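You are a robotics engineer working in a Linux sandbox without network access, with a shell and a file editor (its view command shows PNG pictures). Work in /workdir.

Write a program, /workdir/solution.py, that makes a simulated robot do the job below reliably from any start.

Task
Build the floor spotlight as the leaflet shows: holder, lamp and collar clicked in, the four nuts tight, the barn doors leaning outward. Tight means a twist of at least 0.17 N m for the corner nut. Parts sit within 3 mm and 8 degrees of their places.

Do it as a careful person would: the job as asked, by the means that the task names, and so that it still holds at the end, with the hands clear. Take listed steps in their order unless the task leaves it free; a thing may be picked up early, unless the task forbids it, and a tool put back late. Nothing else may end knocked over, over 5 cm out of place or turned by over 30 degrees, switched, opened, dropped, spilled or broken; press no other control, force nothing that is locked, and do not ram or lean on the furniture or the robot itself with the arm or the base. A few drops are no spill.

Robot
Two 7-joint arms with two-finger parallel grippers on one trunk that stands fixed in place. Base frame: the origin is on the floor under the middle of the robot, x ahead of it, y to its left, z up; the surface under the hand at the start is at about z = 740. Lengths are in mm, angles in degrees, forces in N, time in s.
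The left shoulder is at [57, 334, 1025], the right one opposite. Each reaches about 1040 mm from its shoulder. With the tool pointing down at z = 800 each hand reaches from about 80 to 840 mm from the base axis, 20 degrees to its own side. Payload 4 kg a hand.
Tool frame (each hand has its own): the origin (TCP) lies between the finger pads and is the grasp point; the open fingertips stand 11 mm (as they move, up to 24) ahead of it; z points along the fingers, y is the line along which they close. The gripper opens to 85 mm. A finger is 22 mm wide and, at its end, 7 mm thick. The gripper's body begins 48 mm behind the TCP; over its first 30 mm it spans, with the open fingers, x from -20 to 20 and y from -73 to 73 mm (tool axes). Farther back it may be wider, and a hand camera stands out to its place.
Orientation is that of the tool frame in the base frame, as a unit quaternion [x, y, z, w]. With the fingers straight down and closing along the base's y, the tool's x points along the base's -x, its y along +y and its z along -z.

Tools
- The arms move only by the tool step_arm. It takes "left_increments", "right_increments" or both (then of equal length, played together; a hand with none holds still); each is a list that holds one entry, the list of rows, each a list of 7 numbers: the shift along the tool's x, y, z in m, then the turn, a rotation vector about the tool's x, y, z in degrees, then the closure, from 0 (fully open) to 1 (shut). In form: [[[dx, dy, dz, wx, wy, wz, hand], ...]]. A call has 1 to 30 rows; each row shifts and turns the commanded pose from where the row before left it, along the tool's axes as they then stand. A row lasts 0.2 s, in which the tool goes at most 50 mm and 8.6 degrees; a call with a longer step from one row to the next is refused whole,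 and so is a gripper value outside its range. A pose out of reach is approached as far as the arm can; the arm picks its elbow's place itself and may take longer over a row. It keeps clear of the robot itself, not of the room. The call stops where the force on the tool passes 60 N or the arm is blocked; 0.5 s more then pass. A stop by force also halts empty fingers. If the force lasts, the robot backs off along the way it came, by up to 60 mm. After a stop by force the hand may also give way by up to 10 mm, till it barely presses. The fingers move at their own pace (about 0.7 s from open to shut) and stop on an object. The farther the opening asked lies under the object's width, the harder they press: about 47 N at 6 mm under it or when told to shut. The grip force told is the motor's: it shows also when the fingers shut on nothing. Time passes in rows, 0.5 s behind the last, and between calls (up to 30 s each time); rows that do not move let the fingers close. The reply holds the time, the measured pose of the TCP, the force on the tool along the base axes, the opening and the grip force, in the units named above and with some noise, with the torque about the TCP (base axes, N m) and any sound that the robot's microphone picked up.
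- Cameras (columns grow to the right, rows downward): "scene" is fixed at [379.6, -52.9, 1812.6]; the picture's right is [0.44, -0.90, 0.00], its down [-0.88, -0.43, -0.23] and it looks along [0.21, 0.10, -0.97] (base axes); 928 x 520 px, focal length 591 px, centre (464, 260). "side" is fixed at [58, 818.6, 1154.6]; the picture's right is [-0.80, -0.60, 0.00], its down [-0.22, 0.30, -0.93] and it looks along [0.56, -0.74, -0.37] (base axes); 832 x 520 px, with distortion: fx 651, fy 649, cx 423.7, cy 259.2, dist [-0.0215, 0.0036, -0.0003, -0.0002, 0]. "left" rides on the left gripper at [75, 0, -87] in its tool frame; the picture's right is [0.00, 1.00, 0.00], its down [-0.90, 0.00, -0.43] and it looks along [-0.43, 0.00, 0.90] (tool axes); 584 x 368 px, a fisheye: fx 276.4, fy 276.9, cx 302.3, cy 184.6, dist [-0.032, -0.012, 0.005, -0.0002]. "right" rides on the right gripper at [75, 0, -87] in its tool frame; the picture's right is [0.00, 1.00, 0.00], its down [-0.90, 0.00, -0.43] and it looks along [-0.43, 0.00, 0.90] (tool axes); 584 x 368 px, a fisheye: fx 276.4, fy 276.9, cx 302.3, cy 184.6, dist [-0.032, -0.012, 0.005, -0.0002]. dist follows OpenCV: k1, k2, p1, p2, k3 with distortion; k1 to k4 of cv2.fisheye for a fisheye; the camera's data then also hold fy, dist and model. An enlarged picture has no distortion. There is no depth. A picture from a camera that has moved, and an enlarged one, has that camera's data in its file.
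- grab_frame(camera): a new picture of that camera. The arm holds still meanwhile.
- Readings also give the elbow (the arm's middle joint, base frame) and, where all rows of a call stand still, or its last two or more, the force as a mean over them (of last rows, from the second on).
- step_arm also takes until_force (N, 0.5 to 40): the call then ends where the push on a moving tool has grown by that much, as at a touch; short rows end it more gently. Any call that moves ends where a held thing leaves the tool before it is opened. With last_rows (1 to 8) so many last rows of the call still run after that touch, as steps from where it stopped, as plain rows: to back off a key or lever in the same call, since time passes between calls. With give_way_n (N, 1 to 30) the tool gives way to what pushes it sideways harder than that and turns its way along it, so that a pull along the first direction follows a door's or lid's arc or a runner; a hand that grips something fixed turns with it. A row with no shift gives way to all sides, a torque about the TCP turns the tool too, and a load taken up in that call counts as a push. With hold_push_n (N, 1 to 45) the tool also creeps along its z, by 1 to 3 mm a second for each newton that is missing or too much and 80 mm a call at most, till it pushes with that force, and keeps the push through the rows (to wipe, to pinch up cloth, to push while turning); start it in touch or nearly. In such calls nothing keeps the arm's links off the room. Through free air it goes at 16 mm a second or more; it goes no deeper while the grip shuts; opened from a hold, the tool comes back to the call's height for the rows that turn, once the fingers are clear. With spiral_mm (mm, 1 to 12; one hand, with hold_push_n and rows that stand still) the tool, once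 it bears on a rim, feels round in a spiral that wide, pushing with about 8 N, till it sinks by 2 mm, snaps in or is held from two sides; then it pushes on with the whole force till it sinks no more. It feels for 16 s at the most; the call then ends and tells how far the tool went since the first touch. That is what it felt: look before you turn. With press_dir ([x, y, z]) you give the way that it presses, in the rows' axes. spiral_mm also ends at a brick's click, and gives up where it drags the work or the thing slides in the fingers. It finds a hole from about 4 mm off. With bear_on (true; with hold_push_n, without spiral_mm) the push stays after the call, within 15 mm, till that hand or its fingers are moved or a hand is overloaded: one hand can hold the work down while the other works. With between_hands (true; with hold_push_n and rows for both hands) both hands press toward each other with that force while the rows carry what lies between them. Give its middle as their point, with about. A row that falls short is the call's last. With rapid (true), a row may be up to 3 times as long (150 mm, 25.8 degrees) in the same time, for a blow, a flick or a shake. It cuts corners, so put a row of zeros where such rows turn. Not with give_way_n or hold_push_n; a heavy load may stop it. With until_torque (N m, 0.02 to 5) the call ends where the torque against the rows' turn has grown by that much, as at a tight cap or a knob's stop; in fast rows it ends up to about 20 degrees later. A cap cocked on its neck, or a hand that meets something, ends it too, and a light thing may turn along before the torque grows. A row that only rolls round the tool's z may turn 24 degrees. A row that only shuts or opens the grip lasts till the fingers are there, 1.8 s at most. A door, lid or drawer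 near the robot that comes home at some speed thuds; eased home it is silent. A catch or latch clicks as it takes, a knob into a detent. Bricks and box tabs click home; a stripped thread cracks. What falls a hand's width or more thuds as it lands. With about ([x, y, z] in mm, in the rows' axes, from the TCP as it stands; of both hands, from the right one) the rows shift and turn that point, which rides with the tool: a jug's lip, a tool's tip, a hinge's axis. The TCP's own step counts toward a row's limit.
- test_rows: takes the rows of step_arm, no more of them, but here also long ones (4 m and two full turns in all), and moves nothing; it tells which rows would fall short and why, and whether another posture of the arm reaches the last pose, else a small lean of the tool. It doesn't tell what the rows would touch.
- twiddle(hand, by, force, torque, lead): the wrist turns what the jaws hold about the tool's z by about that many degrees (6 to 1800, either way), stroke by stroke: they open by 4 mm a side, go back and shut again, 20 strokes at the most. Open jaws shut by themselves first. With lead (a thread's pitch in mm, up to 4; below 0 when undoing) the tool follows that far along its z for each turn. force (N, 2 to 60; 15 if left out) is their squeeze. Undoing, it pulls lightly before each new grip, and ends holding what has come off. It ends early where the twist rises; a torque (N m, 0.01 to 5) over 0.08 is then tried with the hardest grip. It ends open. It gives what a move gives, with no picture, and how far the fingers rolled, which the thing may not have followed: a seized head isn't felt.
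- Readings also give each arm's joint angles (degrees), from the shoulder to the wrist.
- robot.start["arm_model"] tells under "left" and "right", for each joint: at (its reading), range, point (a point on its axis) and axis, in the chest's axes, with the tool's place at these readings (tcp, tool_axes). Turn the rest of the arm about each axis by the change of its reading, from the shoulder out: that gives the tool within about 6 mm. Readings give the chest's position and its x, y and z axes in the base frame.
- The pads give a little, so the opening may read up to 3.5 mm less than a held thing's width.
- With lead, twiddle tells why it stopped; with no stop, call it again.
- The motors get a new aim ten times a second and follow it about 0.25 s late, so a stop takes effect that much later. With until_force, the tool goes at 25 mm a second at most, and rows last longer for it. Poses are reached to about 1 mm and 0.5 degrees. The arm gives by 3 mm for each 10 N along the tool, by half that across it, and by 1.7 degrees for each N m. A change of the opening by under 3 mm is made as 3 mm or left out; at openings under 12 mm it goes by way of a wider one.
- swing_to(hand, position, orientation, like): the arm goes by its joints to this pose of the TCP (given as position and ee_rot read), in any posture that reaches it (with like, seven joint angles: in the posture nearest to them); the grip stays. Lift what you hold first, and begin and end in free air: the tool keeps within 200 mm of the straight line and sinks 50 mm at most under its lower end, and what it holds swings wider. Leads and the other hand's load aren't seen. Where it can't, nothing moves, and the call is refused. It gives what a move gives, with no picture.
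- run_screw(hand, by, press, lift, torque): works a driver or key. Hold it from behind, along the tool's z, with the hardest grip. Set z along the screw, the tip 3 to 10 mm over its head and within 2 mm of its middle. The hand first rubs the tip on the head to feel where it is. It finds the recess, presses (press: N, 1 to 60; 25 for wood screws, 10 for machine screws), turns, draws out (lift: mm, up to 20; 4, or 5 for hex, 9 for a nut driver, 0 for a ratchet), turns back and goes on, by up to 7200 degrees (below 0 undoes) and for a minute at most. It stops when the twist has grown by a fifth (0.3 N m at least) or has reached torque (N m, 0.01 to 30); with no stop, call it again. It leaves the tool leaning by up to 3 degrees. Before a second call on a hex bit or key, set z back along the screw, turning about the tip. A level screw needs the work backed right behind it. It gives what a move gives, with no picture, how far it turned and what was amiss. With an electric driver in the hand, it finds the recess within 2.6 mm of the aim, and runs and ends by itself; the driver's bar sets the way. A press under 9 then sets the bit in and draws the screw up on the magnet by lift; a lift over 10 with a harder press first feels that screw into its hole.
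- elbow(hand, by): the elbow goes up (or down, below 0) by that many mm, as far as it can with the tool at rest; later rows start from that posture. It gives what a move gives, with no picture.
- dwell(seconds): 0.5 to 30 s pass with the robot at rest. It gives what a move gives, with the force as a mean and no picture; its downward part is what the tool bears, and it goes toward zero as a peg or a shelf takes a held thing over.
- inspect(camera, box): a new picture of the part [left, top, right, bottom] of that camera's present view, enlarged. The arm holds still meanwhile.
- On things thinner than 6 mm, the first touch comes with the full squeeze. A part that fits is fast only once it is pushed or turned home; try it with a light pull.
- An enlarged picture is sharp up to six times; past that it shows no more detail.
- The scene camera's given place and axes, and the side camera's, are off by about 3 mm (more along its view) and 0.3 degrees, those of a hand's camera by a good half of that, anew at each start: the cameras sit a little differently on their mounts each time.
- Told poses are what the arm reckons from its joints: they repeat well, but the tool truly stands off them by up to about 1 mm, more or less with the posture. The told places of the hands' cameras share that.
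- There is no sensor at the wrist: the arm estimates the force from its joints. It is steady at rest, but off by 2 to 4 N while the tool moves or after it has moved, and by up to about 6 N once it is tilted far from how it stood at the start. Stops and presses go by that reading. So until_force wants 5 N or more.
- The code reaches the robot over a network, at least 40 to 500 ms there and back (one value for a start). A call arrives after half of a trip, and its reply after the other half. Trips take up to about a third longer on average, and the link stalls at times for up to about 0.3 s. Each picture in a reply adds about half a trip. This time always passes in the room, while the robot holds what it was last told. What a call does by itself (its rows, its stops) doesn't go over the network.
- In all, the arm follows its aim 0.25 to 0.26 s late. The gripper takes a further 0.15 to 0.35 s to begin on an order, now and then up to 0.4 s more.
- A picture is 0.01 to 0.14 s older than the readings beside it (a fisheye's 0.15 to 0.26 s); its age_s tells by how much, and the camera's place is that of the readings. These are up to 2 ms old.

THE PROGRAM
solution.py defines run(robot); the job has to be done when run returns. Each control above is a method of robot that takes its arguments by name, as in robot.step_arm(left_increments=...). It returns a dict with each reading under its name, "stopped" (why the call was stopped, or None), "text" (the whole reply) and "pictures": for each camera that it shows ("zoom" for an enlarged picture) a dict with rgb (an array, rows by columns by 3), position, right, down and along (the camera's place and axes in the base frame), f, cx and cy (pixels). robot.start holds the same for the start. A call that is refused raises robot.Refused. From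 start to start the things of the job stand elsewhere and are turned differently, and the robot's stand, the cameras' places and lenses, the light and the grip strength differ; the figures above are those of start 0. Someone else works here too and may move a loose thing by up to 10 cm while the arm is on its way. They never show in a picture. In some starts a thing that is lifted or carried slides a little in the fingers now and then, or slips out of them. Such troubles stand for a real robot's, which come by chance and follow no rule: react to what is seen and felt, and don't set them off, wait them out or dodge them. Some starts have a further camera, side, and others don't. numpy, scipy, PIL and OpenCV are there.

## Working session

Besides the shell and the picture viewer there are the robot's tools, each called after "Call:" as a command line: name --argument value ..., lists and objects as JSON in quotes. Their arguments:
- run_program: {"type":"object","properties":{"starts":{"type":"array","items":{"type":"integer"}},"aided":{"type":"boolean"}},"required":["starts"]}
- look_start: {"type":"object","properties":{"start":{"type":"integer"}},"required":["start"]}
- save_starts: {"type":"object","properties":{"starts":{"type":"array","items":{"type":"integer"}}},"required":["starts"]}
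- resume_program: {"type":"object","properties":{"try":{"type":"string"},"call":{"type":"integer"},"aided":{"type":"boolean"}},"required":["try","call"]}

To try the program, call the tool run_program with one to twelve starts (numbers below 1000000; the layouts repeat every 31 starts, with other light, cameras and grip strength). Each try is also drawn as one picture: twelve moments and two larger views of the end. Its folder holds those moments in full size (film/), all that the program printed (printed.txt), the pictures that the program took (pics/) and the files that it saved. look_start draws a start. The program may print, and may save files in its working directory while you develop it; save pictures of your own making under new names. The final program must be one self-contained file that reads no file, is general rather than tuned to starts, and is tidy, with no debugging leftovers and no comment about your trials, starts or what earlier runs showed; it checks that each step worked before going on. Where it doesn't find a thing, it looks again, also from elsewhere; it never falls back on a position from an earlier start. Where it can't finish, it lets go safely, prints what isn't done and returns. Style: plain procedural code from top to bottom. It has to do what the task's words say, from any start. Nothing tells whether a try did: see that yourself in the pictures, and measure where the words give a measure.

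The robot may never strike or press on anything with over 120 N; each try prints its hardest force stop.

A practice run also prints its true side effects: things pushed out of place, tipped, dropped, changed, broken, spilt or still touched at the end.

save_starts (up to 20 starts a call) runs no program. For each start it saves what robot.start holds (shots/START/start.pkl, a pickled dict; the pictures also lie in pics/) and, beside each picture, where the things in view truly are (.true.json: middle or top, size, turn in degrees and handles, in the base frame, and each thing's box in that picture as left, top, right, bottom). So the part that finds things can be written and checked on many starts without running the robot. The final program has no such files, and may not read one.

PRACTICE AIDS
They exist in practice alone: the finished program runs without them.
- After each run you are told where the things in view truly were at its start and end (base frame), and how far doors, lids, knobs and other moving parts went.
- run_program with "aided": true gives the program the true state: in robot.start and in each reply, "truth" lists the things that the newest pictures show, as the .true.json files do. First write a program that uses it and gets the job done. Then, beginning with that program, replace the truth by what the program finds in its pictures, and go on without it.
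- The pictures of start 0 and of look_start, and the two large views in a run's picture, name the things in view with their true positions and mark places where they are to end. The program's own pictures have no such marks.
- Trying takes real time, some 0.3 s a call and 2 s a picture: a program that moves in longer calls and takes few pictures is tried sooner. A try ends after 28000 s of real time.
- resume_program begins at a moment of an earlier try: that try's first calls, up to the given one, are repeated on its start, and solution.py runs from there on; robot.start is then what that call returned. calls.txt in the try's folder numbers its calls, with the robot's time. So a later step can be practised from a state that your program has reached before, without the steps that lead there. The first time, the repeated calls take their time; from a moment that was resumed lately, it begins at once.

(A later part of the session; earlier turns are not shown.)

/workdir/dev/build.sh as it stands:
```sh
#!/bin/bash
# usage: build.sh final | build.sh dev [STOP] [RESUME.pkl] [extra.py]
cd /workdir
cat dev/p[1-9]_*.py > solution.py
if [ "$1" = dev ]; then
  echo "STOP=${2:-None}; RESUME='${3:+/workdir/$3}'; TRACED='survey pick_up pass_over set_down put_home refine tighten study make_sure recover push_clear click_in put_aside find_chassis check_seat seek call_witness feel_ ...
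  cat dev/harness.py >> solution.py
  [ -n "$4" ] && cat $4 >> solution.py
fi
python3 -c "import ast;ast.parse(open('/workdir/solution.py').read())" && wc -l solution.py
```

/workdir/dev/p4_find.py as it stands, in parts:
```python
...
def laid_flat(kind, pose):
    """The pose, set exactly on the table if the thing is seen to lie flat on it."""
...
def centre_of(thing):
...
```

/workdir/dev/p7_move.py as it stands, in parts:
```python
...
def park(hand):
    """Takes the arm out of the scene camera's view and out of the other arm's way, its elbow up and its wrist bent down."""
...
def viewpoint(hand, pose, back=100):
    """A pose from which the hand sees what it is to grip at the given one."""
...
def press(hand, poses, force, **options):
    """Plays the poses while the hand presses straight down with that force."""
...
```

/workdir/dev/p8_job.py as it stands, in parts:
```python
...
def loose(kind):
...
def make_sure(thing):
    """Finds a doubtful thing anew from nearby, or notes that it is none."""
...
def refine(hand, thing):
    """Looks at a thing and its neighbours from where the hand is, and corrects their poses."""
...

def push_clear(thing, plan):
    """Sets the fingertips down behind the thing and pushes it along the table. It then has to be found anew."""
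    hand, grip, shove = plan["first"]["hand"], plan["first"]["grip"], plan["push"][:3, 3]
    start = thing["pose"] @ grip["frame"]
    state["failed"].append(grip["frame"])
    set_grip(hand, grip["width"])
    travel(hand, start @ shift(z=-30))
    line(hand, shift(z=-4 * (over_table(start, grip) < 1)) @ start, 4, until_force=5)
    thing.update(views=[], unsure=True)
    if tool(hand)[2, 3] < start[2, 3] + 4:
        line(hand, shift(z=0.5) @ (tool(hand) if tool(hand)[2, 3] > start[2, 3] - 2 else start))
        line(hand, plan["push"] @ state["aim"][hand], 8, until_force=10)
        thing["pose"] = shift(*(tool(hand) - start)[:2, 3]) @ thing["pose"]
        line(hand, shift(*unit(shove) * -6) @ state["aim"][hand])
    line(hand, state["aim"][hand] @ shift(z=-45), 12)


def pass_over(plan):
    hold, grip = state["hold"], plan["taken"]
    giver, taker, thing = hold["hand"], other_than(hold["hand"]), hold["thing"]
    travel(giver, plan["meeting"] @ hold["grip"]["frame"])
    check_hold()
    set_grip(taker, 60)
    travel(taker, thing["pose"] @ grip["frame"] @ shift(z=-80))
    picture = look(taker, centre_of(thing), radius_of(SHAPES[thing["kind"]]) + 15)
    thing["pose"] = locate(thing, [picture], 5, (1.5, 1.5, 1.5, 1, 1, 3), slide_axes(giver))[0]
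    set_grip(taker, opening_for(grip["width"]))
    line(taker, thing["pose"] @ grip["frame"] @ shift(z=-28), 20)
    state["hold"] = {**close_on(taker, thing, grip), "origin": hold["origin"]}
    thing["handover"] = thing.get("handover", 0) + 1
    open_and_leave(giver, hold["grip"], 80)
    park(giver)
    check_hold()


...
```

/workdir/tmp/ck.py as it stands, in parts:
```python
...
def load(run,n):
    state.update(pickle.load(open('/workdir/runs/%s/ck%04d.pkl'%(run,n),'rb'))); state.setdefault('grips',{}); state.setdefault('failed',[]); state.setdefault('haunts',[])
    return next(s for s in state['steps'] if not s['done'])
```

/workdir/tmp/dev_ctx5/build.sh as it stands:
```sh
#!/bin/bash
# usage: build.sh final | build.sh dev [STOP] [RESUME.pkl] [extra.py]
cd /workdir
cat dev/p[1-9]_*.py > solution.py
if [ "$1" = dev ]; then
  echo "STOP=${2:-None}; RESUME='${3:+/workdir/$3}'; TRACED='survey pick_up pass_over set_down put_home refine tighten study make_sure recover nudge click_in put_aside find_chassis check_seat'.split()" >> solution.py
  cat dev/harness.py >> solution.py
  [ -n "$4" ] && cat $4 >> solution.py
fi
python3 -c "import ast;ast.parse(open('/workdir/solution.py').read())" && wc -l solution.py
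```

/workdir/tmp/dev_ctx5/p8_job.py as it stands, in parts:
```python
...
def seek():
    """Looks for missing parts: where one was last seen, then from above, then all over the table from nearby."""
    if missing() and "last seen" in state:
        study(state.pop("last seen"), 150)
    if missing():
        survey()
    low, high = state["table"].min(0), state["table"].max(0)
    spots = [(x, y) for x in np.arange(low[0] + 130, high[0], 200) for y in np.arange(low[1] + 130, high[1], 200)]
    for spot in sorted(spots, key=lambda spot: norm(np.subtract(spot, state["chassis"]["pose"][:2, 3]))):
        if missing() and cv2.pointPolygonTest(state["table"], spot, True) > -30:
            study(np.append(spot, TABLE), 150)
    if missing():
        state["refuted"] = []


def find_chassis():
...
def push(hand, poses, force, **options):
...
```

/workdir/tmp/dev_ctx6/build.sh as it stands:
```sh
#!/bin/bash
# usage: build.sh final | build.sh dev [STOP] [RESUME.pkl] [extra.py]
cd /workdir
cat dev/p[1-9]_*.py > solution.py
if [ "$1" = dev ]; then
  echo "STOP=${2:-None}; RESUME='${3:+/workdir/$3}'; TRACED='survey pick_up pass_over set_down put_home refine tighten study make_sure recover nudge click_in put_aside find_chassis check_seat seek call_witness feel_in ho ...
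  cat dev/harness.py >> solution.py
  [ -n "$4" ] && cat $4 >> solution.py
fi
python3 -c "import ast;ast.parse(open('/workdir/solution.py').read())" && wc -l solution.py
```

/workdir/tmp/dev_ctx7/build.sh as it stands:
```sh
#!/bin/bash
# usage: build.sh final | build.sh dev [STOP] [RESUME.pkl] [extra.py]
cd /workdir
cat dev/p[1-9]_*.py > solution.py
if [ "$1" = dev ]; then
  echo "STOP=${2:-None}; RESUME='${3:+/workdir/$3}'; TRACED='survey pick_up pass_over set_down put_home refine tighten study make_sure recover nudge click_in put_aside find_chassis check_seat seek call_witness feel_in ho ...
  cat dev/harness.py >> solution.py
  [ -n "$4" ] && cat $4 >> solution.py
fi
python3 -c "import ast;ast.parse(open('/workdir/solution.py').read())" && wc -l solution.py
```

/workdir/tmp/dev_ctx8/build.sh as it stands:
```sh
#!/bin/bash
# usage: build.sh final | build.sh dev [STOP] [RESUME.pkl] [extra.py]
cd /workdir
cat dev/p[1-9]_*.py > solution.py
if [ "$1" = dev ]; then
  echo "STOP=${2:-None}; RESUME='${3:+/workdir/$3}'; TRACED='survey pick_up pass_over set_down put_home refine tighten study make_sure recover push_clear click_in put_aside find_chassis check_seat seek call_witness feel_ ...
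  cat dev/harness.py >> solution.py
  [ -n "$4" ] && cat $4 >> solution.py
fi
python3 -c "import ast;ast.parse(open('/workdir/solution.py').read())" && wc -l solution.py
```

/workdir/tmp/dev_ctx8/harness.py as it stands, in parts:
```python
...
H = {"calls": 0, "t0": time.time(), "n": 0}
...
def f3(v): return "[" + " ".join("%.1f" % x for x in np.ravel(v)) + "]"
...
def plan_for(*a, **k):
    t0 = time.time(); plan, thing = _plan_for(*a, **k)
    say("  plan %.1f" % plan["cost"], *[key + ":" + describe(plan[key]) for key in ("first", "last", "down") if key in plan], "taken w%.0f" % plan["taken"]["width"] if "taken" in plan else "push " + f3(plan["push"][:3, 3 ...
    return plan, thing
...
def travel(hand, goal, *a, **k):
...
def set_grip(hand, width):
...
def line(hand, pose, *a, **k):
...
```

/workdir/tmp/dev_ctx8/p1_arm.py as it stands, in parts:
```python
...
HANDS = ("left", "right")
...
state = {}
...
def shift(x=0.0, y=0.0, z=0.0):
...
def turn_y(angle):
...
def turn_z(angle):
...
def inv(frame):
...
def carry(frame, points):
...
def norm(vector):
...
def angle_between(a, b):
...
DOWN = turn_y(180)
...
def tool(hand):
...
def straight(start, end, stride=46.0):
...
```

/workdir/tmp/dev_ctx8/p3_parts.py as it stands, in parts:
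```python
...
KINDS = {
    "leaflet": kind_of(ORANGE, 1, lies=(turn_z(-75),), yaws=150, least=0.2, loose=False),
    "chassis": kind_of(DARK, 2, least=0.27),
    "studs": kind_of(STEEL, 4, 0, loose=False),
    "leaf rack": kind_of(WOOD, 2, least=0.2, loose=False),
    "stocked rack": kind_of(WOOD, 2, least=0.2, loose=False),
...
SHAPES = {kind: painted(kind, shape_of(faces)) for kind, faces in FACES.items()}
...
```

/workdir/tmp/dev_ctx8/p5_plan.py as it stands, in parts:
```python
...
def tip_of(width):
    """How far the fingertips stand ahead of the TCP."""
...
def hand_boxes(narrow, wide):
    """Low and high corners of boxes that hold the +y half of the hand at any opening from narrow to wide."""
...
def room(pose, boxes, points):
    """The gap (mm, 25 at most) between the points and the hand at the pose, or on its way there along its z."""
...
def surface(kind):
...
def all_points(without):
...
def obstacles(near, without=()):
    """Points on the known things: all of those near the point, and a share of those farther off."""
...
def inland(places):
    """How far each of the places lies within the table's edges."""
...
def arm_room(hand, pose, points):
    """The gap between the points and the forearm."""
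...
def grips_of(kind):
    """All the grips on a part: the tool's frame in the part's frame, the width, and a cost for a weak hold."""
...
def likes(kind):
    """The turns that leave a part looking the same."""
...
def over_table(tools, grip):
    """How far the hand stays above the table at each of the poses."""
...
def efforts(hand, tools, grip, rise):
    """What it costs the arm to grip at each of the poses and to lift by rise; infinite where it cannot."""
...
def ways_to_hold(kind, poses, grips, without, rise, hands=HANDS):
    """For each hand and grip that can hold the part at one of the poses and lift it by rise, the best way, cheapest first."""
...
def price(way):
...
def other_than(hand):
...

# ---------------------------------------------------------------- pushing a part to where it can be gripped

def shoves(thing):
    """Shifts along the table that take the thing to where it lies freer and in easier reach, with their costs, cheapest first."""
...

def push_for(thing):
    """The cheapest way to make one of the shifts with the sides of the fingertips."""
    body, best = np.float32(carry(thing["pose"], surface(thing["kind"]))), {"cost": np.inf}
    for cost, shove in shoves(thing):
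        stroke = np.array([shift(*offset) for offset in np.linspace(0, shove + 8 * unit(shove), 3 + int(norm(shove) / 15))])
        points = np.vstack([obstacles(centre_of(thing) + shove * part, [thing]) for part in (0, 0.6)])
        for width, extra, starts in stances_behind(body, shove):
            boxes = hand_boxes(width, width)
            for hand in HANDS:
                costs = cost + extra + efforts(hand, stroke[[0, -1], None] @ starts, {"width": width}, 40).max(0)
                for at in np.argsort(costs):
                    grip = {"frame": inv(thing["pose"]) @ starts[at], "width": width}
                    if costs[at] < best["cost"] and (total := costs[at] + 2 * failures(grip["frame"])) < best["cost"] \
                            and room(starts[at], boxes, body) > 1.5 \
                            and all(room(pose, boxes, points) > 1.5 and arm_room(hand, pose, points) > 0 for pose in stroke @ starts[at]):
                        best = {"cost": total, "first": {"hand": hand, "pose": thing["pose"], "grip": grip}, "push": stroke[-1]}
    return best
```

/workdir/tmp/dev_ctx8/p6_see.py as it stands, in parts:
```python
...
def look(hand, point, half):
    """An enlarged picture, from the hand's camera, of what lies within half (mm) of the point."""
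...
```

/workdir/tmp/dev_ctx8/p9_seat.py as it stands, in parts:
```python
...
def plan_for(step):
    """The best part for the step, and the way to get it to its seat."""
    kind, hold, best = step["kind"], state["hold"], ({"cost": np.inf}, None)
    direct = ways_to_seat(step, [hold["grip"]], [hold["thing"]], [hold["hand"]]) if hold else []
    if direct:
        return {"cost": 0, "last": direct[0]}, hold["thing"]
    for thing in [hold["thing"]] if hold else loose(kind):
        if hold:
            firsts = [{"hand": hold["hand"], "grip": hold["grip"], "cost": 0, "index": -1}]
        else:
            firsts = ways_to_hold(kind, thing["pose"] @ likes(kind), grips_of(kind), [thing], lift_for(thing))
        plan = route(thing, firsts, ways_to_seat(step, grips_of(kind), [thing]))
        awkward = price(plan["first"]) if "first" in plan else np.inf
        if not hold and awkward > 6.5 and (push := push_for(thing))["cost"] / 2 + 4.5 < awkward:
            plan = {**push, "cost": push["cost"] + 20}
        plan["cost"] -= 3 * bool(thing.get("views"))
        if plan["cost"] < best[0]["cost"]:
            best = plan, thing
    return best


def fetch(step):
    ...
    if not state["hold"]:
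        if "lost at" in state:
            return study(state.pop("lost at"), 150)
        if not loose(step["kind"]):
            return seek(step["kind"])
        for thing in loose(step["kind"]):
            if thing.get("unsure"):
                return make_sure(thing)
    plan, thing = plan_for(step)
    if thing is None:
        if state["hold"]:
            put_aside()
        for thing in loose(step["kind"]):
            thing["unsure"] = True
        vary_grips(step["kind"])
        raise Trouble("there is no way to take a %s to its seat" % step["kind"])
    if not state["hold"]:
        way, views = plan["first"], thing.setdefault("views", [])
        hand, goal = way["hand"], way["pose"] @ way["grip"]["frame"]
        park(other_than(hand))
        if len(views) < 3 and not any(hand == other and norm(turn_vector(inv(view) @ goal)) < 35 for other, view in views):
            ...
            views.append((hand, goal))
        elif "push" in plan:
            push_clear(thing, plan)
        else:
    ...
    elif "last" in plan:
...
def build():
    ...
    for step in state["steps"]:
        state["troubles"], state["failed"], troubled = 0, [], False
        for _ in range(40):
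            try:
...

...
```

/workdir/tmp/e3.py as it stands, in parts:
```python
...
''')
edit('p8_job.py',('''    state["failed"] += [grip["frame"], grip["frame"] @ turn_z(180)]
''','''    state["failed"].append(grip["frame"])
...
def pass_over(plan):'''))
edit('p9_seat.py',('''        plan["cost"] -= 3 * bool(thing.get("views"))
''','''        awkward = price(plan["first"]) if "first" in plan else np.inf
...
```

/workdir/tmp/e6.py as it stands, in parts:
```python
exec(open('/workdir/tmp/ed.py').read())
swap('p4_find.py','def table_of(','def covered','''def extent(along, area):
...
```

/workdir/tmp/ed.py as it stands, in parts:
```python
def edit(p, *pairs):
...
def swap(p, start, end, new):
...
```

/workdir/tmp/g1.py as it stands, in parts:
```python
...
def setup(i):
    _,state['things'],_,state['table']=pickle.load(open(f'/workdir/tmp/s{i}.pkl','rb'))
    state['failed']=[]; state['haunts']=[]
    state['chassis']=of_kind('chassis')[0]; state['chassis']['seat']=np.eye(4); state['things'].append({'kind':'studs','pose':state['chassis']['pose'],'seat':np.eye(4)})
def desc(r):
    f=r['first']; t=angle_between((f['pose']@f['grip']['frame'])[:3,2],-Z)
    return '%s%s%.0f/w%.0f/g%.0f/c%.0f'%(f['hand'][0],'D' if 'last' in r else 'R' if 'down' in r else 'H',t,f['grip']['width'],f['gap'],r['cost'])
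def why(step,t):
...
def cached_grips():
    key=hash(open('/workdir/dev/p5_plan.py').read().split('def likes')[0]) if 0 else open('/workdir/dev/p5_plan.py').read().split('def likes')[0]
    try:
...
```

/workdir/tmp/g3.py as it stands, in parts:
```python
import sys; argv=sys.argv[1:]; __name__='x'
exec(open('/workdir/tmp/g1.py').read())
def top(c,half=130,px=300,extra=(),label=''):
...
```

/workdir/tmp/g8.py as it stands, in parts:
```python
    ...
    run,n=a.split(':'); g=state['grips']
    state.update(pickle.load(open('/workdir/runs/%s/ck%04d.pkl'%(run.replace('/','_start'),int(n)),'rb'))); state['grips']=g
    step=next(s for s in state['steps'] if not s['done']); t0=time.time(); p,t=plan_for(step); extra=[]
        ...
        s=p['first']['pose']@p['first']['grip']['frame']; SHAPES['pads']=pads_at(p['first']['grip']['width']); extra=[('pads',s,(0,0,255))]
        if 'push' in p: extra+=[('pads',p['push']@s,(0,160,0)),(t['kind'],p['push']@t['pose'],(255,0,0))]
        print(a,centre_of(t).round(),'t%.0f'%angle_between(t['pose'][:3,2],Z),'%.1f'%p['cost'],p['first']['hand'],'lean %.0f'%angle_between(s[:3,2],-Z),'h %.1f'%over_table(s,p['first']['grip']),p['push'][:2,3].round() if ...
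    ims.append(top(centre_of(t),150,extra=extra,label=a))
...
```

```bash
cd /workdir; export OMP_NUM_THREADS=1 OPENBLAS_NUM_THREADS=1; python3 - <<'E'
exec(open('tmp/ed.py').read())
swap('p5_plan.py','# ---------------------------------------------------------------- pushing a part',None,'''# ---------------------------------------------------------------- sliding a part to where it can be gripped

def slides(thing):
    """Shifts along the table that take the thing to where it lies freer and in easier reach, with their costs, cheapest first."""
    body, others = carry(thing["pose"], SHAPES[thing["kind"]]["points"][::4]) + 3 * Z, cKDTree(all_points([thing]))
    lengths, options = np.arange(4, 260, 4), []
    for yaw in range(0, 360, 10):
        shifts = lengths[:, None] * turn_z(yaw)[:3, 0]
        gaps, places = np.minimum(others.query(body + shifts[:, None], distance_upper_bound=40)[0].min(1), 40), centre_of(thing) + shifts
        awkward = np.min([np.abs(norm((places - state["shoulder"][hand])[:, :2]) - 520) for hand in HANDS], 0)
        costs = np.cumsum(gaps < 2.5) + (40 - gaps) / 8 + np.maximum(awkward - 130, 0) / 30 + np.maximum(80 - inland(places), 0) / 5
        costs += lengths / 80 + 2 * sum(angle_between(shifts[0], earlier) < 25 for earlier in state["slid"])
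        options.append((costs[6:].min(), shifts[6 + costs[6:].argmin()]))
    return sorted(options, key=lambda option: option[0])


def touches(thing):
    """Openings, costs and poses with which both fingertips rest on the thing, near its middle."""
    body, middle = carry(thing["pose"], surface(thing["kind"])), carry(thing["pose"], SHAPES[thing["kind"]]["skin"].mean(0))
    leaning = np.array([DOWN @ turn_y(lean) @ shift(9 * np.sign(lean)) for lean in (0, 20, -20, 35, -35, 48, 60)])
    for yaw in range(0, 360, 30):
        for offset in (0, 10, -10):
            spot = shift(*middle[:2]) @ turn_z(yaw) @ shift(offset)
            along, across, heights = carry(inv(spot), body).T
            for width in (12, 30, 46):
                low, high = sorted(heights[(np.abs(along) < 11) & (np.abs(side * across - width / 2 - 3) < 5)].max(initial=0) for side in (-1, 1))
                if high - low < 20 < low:
                    yield width, (high - low + abs(offset)) / 8 + (width - 12) / 12, shift(z=high) @ spot @ leaning @ shift(z=-tip_of(width))


def slide_for(thing):
    """The cheapest way to make one of the shifts with the fingertips pressed on the thing."""
    best, stances = {"cost": np.inf}, list(touches(thing))
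    for cost, move_by in slides(thing)[:12]:
        stroke = np.array([shift(*offset) for offset in np.linspace(0, move_by, 3 + int(norm(move_by) / 15))])
        points = np.vstack([obstacles(centre_of(thing) + move_by * part, [thing]) for part in (0, 0.6)])
        options = [(cost + extra + effort, hand, width, start) for width, extra, starts in stances for hand in HANDS if cost + extra < best["cost"]
                   for start, effort in zip(starts, efforts(hand, stroke[[0, -1], None] @ shift(z=2) @ starts, {"width": width}, 40).max(0))]
        for total, hand, width, start in sorted(options, key=lambda option: option[0]):
            path = stroke @ start
            path[4:, 2, 3] -= over_table(start, {"width": width}) - 2
            if total < best["cost"] and all(room(pose, hand_boxes(width, width), points) > 1.5 and arm_room(hand, pose, points) > 0 for pose in path):
                grip = {"frame": inv(thing["pose"]) @ start, "width": width}
                best = {"cost": total, "first": {"hand": hand, "pose": thing["pose"], "grip": grip}, "slide": move_by}
    return best
''')
swap('p8_job.py','def push_clear(','def pass_over(','''def slide_clear(thing, plan):
    """Presses the fingertips on the thing and draws it along the table. It then has to be found anew."""
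    hand, grip = plan["first"]["hand"], plan["first"]["grip"]
    start = thing["pose"] @ grip["frame"]
    state["slid"].append(plan["slide"])
    set_grip(hand, grip["width"])
    travel(hand, shift(z=8) @ start @ shift(z=-25))
    line(hand, shift(z=8) @ start, 5, until_force=8)
    line(hand, shift(z=-16) @ state["aim"][hand], 4, until_force=5)
    thing.update(views=[], unsure=True)
    if tool(hand)[2, 3] < start[2, 3] + 4:
        press(hand, straight(state["aim"][hand], shift(*plan["slide"]) @ state["aim"][hand], max(4, norm(plan["slide"]) / 25)), 9, until_force=18)
        thing["pose"] = shift(*(tool(hand) - start)[:2, 3]) @ thing["pose"]
    line(hand, shift(z=8) @ state["aim"][hand])
    line(hand, state["aim"][hand] @ shift(z=-35), 12)


''')
edit('p9_seat.py',
('''        awkward = price(plan["first"]) if "first" in plan else np.inf
        if not hold and awkward > 6.5 and (push := push_for(thing))["cost"] / 2 + 4.5 < awkward:
            plan = {**push, "cost": push["cost"] + 20}
''','''        awkward = price(plan["first"]) if "first" in plan else np.inf
        awkward += len(state["failed"]) - len(state["slid"]) - (0 if kind in ("leaf", "filter") else 5)
        if not hold and awkward > 5 and (slide := slide_for(thing))["cost"] < min(2 * awkward - 7, 12 + 3 * state["troubles"]):
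            plan = {**slide, "cost": slide["cost"] + 20}
'''),
('''        elif "push" in plan:
            push_clear(thing, plan)''','''        elif "slide" in plan:
            slide_clear(thing, plan)'''),
('''    plan, thing = plan_for(step)
''','''    state["refuted"] = []
    plan, thing = plan_for(step)
'''),
('''state["troubles"], state["failed"], troubled = 0, [], False
        for _ in range(40):''','''state["troubles"], state["failed"], state["slid"], troubled = 0, [], [], False
        for _ in range(60):'''))
edit('harness.py',('''"push " + f3(plan["push"][:3, 3]) if "push" in plan''','''"slide " + f3(plan["slide"]) if "slide" in plan'''))
E
sed -i 's/push_clear/slide_clear/' dev/build.sh
sed -i "s/state\['failed'\]=\[\];/state['failed']=[]; state['slid']=[]; state['troubles']=0;/" tmp/g1.py
sed -i "s/state.setdefault('failed',\[\]);/state.setdefault('failed',[]); state.setdefault('slid',[]);/" tmp/ck.py
python3 - <<'E'
for f in ('tmp/g7.py','tmp/g8.py'):
    s=open(f).read().replace("push_for","slide_for").replace("shoves(","slides(").replace("p['push'][:2,3]","p['slide'][:2]").replace("p['push']@","shift(*p['slide'])@").replace("'push' in","'slide' in")
    s=s.replace("state['grips']=g","state['grips']=g; state.setdefault('slid',[])")
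    open(f,'w').write(s)
s=open('tmp/g1.py').read().replace("def desc(r):\n","def desc(r):\n    if 'slide' in r: return 'SLIDE%.0f/c%.0f'%(norm(r['slide']),r['cost']-20)\n").replace("    state['chassis']=of_kind","    for t in state['things']: t['pose']=laid_flat(t['kind'],t['pose']) if t['kind'] in KINDS else t['pose']\n    state['chassis']=of_kind"); open('tmp/g1.py','w').write(s)
E
sed -n 100,118p dev/p3_parts.py; python3 tmp/g7.py
```

```text
    "stocked rack": kind_of(WOOD, 2, least=0.2, loose=False),
    "panel rack": kind_of(WOOD, 2, least=0.2, loose=False),
    "collar": kind_of(DARK, 4, least=0.5),
    "mount": kind_of(DARK, 4, lift=6),
    "filter": kind_of(ORANGE, 1),
    "lens": kind_of(GLASS, 0),
    "ring": kind_of(DARK, 0, least=0.58),
    "reflector": kind_of(STEEL, 0),
    "leaf": kind_of(DARK, 1, 4, (turn_x(90 + LEAN), turn_x(-73)), least=0.7),
    "block": kind_of(WOOD, 4, least=0.5, loose=False),
    "rest": kind_of(WOOD, 2, loose=False),
    "lamp": kind_of(YELLOW, 0, lies=(turn_x(90),), yaws=360, least=0.38),
    "holder": kind_of(CREAM, 0),
    "nut": kind_of(BRASS, 0, 4),
    "louvred panel": kind_of(DARK, 2, 2, (turn_x(90),), 180, least=0.6),
    "plain panel": kind_of(TEAL, 2, 2, (turn_x(90),), 180),
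}


5 0.8 left lean 0 h 22.8 [ 0. 56.] best shove 0.7 0.3s
5 0.7 left lean 0 h 7.5 [-8. 47.] best shove 0.6 0.3s
9 1.1 left lean 0 h 23.6 [ 0. 84.] best shove 1.1 0.4s
16 3.9 left lean 35 h 2.6 [ 149. -178.] best shove 2.9 0.5s
20 2.6 left lean 0 h 10.7 [124.  45.] best shove 2.5 0.4s
22 3.8 left lean 0 h 25.2 [-32.   6.] best shove 3.7 0.4s
23 7.4 left lean 0 h 20.3 [-24.  14.] best shove 7.2 0.4s
24 4.9 left lean 35 h 2.6 [-241.   88.] best shove 3.3 0.2s
24 0.5 left lean 0 h 2.6 [20. 35.] best shove 0.5 0.3s
22 4.1 right lean 35 h 2.9 [ -71. -195.] best shove 2.8 0.7s
3 4.8 left lean 20 h 22.5 [ 21. -18.] best shove 4.1 0.8s
8 9.0 left lean 35 h 19.4 [ -5. -28.] best shove 5.8 0.9s
```

View /workdir/tmp/m.png

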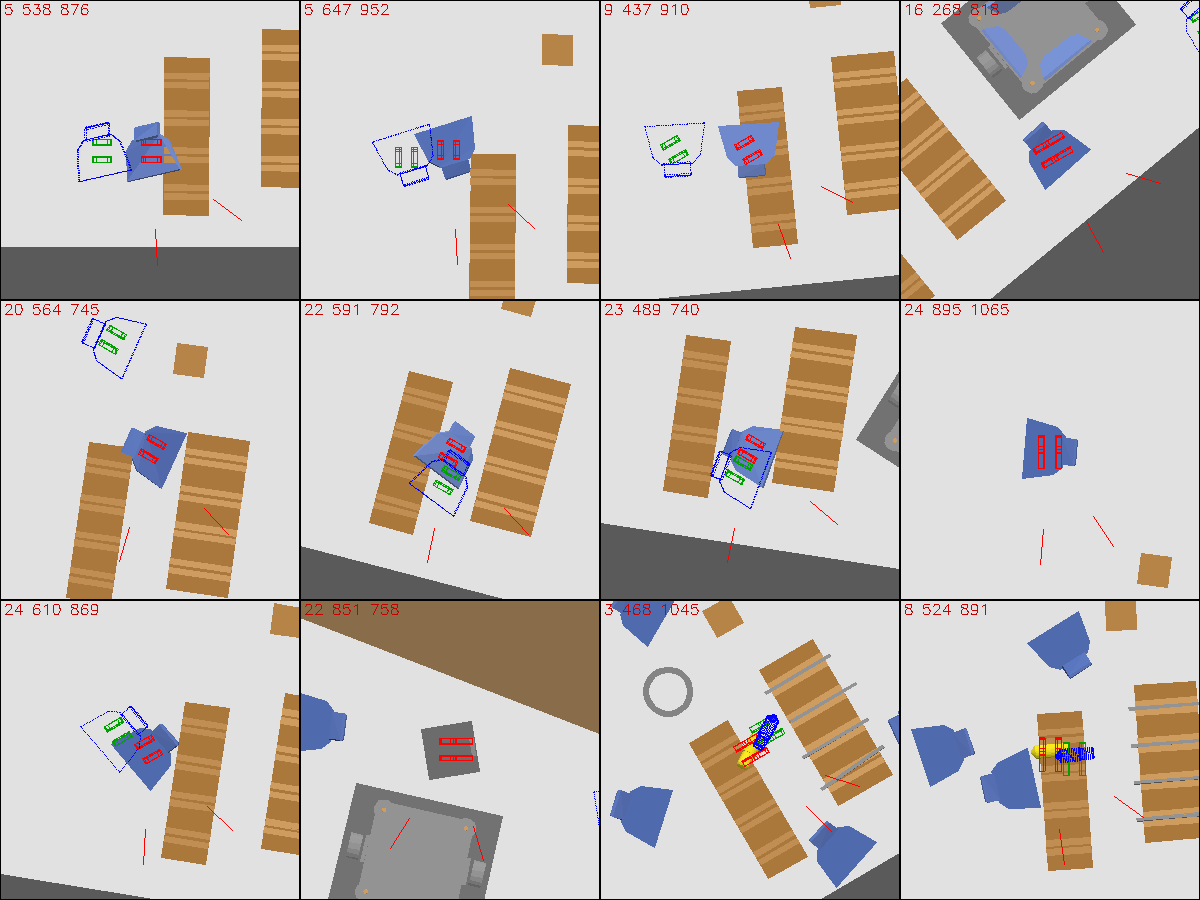

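```bash
cd /workdir; cat > tmp/x_f.py <<'E'
def build():
    state["slid"] = []
    n = int(os.getcwd().split("start")[-1])
    kinds = {22: ["filter", "leaf"], 3: ["lamp"], 8: ["lamp"], 0: ["lamp", "nut", "lens", "ring", "holder"]}.get(n, ["leaf"])
    for kind in kinds:
        for t in list(loose(kind)):
            try: make_sure(t) if t.get("unsure") else 0
            except Trouble as e: print(e)
        ts = sorted(loose(kind), key=lambda t: -min([99] + [price(w) for w in ways_to_hold(kind, t["pose"] @ likes(kind), grips_of(kind), [t], 40)]))
        for t in ts[:2 if kind == "leaf" else 1]:
            plan = slide_for(t); c = centre_of(t); state["slid"] = []
            if "slide" not in plan: print("no drag", c.round()); continue
            hand, shove = plan["first"]["hand"], plan["slide"]; s = t["pose"] @ plan["first"]["grip"]["frame"]
            try:
                park(other_than(hand)); set_grip(hand, 70); travel(hand, viewpoint(hand, s)); refine(hand, t); c = centre_of(t)
                slide_clear(t, plan); look(hand, centre_of(t), 90)
                x = min([x for x in H["truth"] if kind in x["name"] and "centre" in x] or [{"centre": (0, 0, 0), "tilt": 0}], key=lambda x: norm(np.array(x["centre"]) - c - shove))
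                print(kind, c.round(), "lean %.0f" % angle_between(s[:3, 2], -Z), "asked", shove[:2].round(), "hand", (centre_of(t) - c).round(), "got", (x["centre"] - c).round(), x["tilt"])
            except Trouble as e: print(e)
    raise KeyboardInterrupt
E
dev/build.sh dev "" "" tmp/x_f.py
```

```text
2395 solution.py
```

Call:
run_program --starts '[22,24,3,0]' --aided true

```text
start 22: the program ran to its end; ended at 156 s after 117 calls; force stops 0; side effects: none; picture: runs/034_start22/film.png
truly, at the start (base frame, mm): spotlight chassis middle [663.0, -74.0, 806.0], turned -103.0 degrees; reflector middle [494.0, 180.0, 755.0], turned -56.0 degrees; spill ring middle [832.0, 268.0, 750.0], turned 87.0 degrees; louvred panel middle [576.0, 147.0, 786.0], turned -105.0 degrees; plain panel middle [616.0, 136.0, 786.0], turned -105.0 degrees; louvred panel middle [657.0, 125.0, 786.0], turned -105.0 degrees; plain panel middle [698.0, 115.0, 786.0], turned -105.0 degrees; lens mount middle [668.0, -267.0, 755.0], turned 128.0 degrees; stepped lens middle [472.0, -253.0, 749.0], turned -111.0 degrees; amber filter middle [787.0, -114.0, 752.0], turned 9.0 degrees; barn door leaf middle [777.0, 188.0, 744.0], turned -166.0 degrees; barn door leaf middle [710.0, 383.0, 744.0], turned 78.0 degrees; barn door leaf middle [817.0, 35.0, 744.0], turned 174.0 degrees; barn door leaf middle [641.0, 210.0, 751.0], turned 53.0 degrees; lamp holder middle [468.0, -37.0, 752.0], turned 175.0 degrees; lamp capsule middle [489.0, 7.0, 747.0], turned -137.0 degrees
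truly, at the end (base frame, mm): spotlight chassis middle [663.0, -74.0, 806.0], turned -103.0 degrees; reflector middle [494.0, 180.0, 755.0], turned -56.0 degrees; spill ring middle [832.0, 268.0, 750.0], turned 87.0 degrees; louvred panel middle [576.0, 147.0, 786.0], turned -105.0 degrees; plain panel middle [616.0, 136.0, 786.0], turned -105.0 degrees; louvred panel middle [657.0, 125.0, 786.0], turned -105.0 degrees; plain panel middle [698.0, 115.0, 786.0], turned -105.0 degrees; lens mount middle [668.0, -267.0, 755.0], turned 128.0 degrees; stepped lens middle [472.0, -253.0, 749.0], turned -111.0 degrees; amber filter middle [787.0, -144.0, 752.0], turned 9.0 degrees; barn door leaf middle [777.0, 188.0, 744.0], turned -166.0 degrees; barn door leaf middle [710.0, 383.0, 744.0], turned 78.0 degrees; barn door leaf middle [790.0, 51.0, 744.0], turned 174.0 degrees; barn door leaf middle [665.0, 197.0, 751.0], turned 60.0 degrees; lamp holder middle [468.0, -37.0, 752.0], turned 175.0 degrees; lamp capsule middle [489.0, 7.0, 747.0], turned -137.0 degrees
filter [ 787. -113.  752.] lean 35 asked [ -0. -32.] hand [  2. -29.   0.] got [ -0. -31.   0.] 0
leaf [642. 210. 752.] lean 35 asked [ 24. -14.] hand [ 25. -14.   0.] got [ 23. -13.  -1.] 67
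leaf [817.  36. 744.] lean 20 asked [-24.  14.] hand [-21.  12.   0.] got [-27.  15.  -0.] 114
calls 117 sim 155 real 144 cpu 17 steps 0

start 24: the program ran to its end; ended at 142 s after 103 calls; force stops 0; side effects: none; picture: runs/034_start24/film.png
truly, at the start (base frame, mm): spotlight chassis middle [669.0, -45.0, 806.0], turned -100.0 degrees; reflector middle [559.0, 335.0, 755.0], turned 162.0 degrees; spill ring middle [755.0, 260.0, 750.0], turned -96.0 degrees; louvred panel middle [572.0, 130.0, 786.0], turned -99.0 degrees; plain panel middle [613.0, 124.0, 786.0], turned -99.0 degrees; louvred panel middle [655.0, 117.0, 786.0], turned -99.0 degrees; plain panel middle [696.0, 111.0, 786.0], turned -99.0 degrees; lens mount middle [687.0, -267.0, 755.0], turned -22.0 degrees; stepped lens middle [506.0, -23.0, 749.0], turned 93.0 degrees; amber filter middle [547.0, -484.0, 752.0], turned -100.0 degrees; barn door leaf middle [663.0, 294.0, 744.0], turned -139.0 degrees; barn door leaf middle [810.0, -44.0, 744.0], turned 16.0 degrees; barn door leaf middle [944.0, 257.0, 744.0], turned 175.0 degrees; barn door leaf middle [837.0, 366.0, 744.0], turned -72.0 degrees; lamp holder middle [735.0, 372.0, 752.0], turned -50.0 degrees; lamp capsule middle [511.0, 54.0, 747.0], turned 99.0 degrees
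truly, at the end (base frame, mm): spotlight chassis middle [669.0, -45.0, 806.0], turned -100.0 degrees; reflector middle [559.0, 335.0, 755.0], turned 162.0 degrees; spill ring middle [755.0, 260.0, 750.0], turned -96.0 degrees; louvred panel middle [572.0, 130.0, 786.0], turned -99.0 degrees; plain panel middle [613.0, 124.0, 786.0], turned -99.0 degrees; louvred panel middle [655.0, 117.0, 786.0], turned -99.0 degrees; plain panel middle [696.0, 111.0, 786.0], turned -99.0 degrees; lens mount middle [687.0, -267.0, 755.0], turned -22.0 degrees; stepped lens middle [506.0, -23.0, 749.0], turned 93.0 degrees; amber filter middle [547.0, -484.0, 752.0], turned -100.0 degrees; barn door leaf middle [677.0, 325.0, 744.0], turned -140.0 degrees; barn door leaf middle [810.0, -44.0, 744.0], turned 16.0 degrees; barn door leaf middle [855.0, 243.0, 744.0], turned 175.0 degrees; barn door leaf middle [837.0, 366.0, 744.0], turned -72.0 degrees; lamp holder middle [735.0, 372.0, 752.0], turned -50.0 degrees; lamp capsule middle [511.0, 54.0, 747.0], turned 99.0 degrees
leaf [662. 294. 744.] lean 0 asked [12. 34.] hand [15. 31.  0.] got [15. 31. -0.] 114
leaf [944. 257. 744.] lean 35 asked [-83. -15.] hand [-79. -15.   0.] got [-89. -14.  -0.] 114
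calls 103 sim 142 real 129 cpu 12 steps 0

start 3: the program ran to its end; ended at 65 s after 53 calls; force stops 0; side effects: none; picture: runs/034_start3/film.png
truly, at the start (base frame, mm): spotlight chassis middle [520.0, 362.0, 806.0], turned -50.0 degrees; reflector middle [571.0, 571.0, 755.0], turned 69.0 degrees; spill ring middle [460.0, 754.0, 750.0], turned 172.0 degrees; louvred panel middle [371.0, 544.0, 786.0], turned -59.0 degrees; plain panel middle [407.0, 565.0, 786.0], turned -59.0 degrees; louvred panel middle [443.0, 587.0, 786.0], turned -59.0 degrees; plain panel middle [480.0, 608.0, 786.0], turned -59.0 degrees; lens mount middle [765.0, 341.0, 755.0], turned 36.0 degrees; stepped lens middle [684.0, 67.0, 749.0], turned 102.0 degrees; amber filter middle [708.0, 195.0, 752.0], turned -13.0 degrees; barn door leaf middle [431.0, 479.0, 744.0], turned 26.0 degrees; barn door leaf middle [287.0, 570.0, 744.0], turned -42.0 degrees; barn door leaf middle [559.0, 796.0, 744.0], turned -30.0 degrees; barn door leaf middle [328.0, 796.0, 744.0], turned -18.0 degrees; lamp holder middle [577.0, 892.0, 752.0], turned 127.0 degrees; lamp capsule middle [394.0, 660.0, 752.0], turned -66.0 degrees
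truly, at the end (base frame, mm): spotlight chassis middle [520.0, 362.0, 806.0], turned -50.0 degrees; reflector middle [571.0, 571.0, 755.0], turned 69.0 degrees; spill ring middle [460.0, 754.0, 750.0], turned 172.0 degrees; louvred panel middle [371.0, 544.0, 786.0], turned -59.0 degrees; plain panel middle [407.0, 565.0, 786.0], turned -59.0 degrees; louvred panel middle [443.0, 587.0, 786.0], turned -59.0 degrees; plain panel middle [480.0, 608.0, 786.0], turned -59.0 degrees; lens mount middle [765.0, 341.0, 755.0], turned 36.0 degrees; stepped lens middle [684.0, 67.0, 749.0], turned 102.0 degrees; amber filter middle [708.0, 195.0, 752.0], turned -13.0 degrees; barn door leaf middle [431.0, 479.0, 744.0], turned 26.0 degrees; barn door leaf middle [287.0, 570.0, 744.0], turned -42.0 degrees; barn door leaf middle [559.0, 796.0, 744.0], turned -30.0 degrees; barn door leaf middle [328.0, 796.0, 744.0], turned -18.0 degrees; lamp holder middle [577.0, 892.0, 752.0], turned 127.0 degrees; lamp capsule middle [401.0, 643.0, 747.0], turned -107.0 degrees
lamp [392. 661. 751.] lean 20 asked [ 14. -24.] hand [ 12. -22.   0.] got [  9. -18.  -4.] 90
calls 53 sim 65 real 66 cpu 10 steps 0

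start 0: the program ran to its end; ended at 205 s after 121 calls; force stops 0; side effects: none; picture: runs/034_start0/film.png
truly, at the start (base frame, mm): spotlight chassis middle [624.0, 108.0, 806.0], turned -72.0 degrees; reflector middle [621.0, 503.0, 755.0], turned 59.0 degrees; spill ring middle [886.0, 372.0, 750.0], turned 56.0 degrees; louvred panel middle [473.0, 249.0, 786.0], turned -77.0 degrees; plain panel middle [514.0, 259.0, 786.0], turned -77.0 degrees; louvred panel middle [555.0, 269.0, 786.0], turned -77.0 degrees; plain panel middle [596.0, 278.0, 786.0], turned -77.0 degrees; lens mount middle [743.0, -72.0, 755.0], turned -77.0 degrees; stepped lens middle [799.0, 79.0, 749.0], turned 167.0 degrees; amber filter middle [658.0, -283.0, 752.0], turned -155.0 degrees; barn door leaf middle [437.0, 162.0, 744.0], turned -72.0 degrees; barn door leaf middle [733.0, 290.0, 744.0], turned 31.0 degrees; barn door leaf middle [499.0, 63.0, 744.0], turned -175.0 degrees; barn door leaf middle [493.0, 487.0, 744.0], turned 9.0 degrees; lamp holder middle [421.0, 254.0, 752.0], turned -21.0 degrees; lamp capsule middle [747.0, 174.0, 747.0], turned 23.0 degrees
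truly, at the end (base frame, mm): spotlight chassis middle [624.0, 108.0, 806.0], turned -72.0 degrees; reflector middle [621.0, 503.0, 755.0], turned 59.0 degrees; spill ring middle [766.0, 391.0, 750.0], turned 59.0 degrees; louvred panel middle [473.0, 249.0, 786.0], turned -77.0 degrees; plain panel middle [514.0, 259.0, 786.0], turned -77.0 degrees; louvred panel middle [555.0, 269.0, 786.0], turned -77.0 degrees; plain panel middle [596.0, 278.0, 786.0], turned -77.0 degrees; lens mount middle [743.0, -72.0, 755.0], turned -77.0 degrees; stepped lens middle [767.0, 106.0, 749.0], turned 167.0 degrees; amber filter middle [658.0, -283.0, 752.0], turned -155.0 degrees; barn door leaf middle [437.0, 162.0, 744.0], turned -72.0 degrees; barn door leaf middle [733.0, 290.0, 744.0], turned 31.0 degrees; barn door leaf middle [499.0, 63.0, 744.0], turned -175.0 degrees; barn door leaf middle [493.0, 487.0, 744.0], turned 9.0 degrees; lamp holder middle [430.0, 305.0, 752.0], turned -21.0 degrees; lamp capsule middle [740.0, 177.0, 747.0], turned -154.0 degrees
lamp [747. 175. 747.] lean 0 asked [-24.  14.] hand [-21.   9.   0.] got [-7.  2. -0.] 90
nut [ 700. -172.  747.] lean 0 asked [-24. -14.] hand [-21. -12.   0.] got [-700.  172. -747.] 0
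lens [800.  81. 750.] lean 20 asked [-31.  26.] hand [-28.  25.   0.] got [-33.  25.  -0.] 0
ring [886. 373. 750.] lean 35 asked [-122.   22.] hand [-118.   20.    0.] got [-120.   18.    0.] 0
holder [422. 255. 752.] lean 0 asked [10. 55.] hand [10. 54.  0.] got [ 8. 50.  0.] 0
calls 121 sim 204 real 182 cpu 13 steps 0
```

```bash
cd /workdir; echo 'LIMIT=5400' > tmp/x_g.py; dev/build.sh dev "" "" tmp/x_g.py
```

```text
2376 solution.py
```

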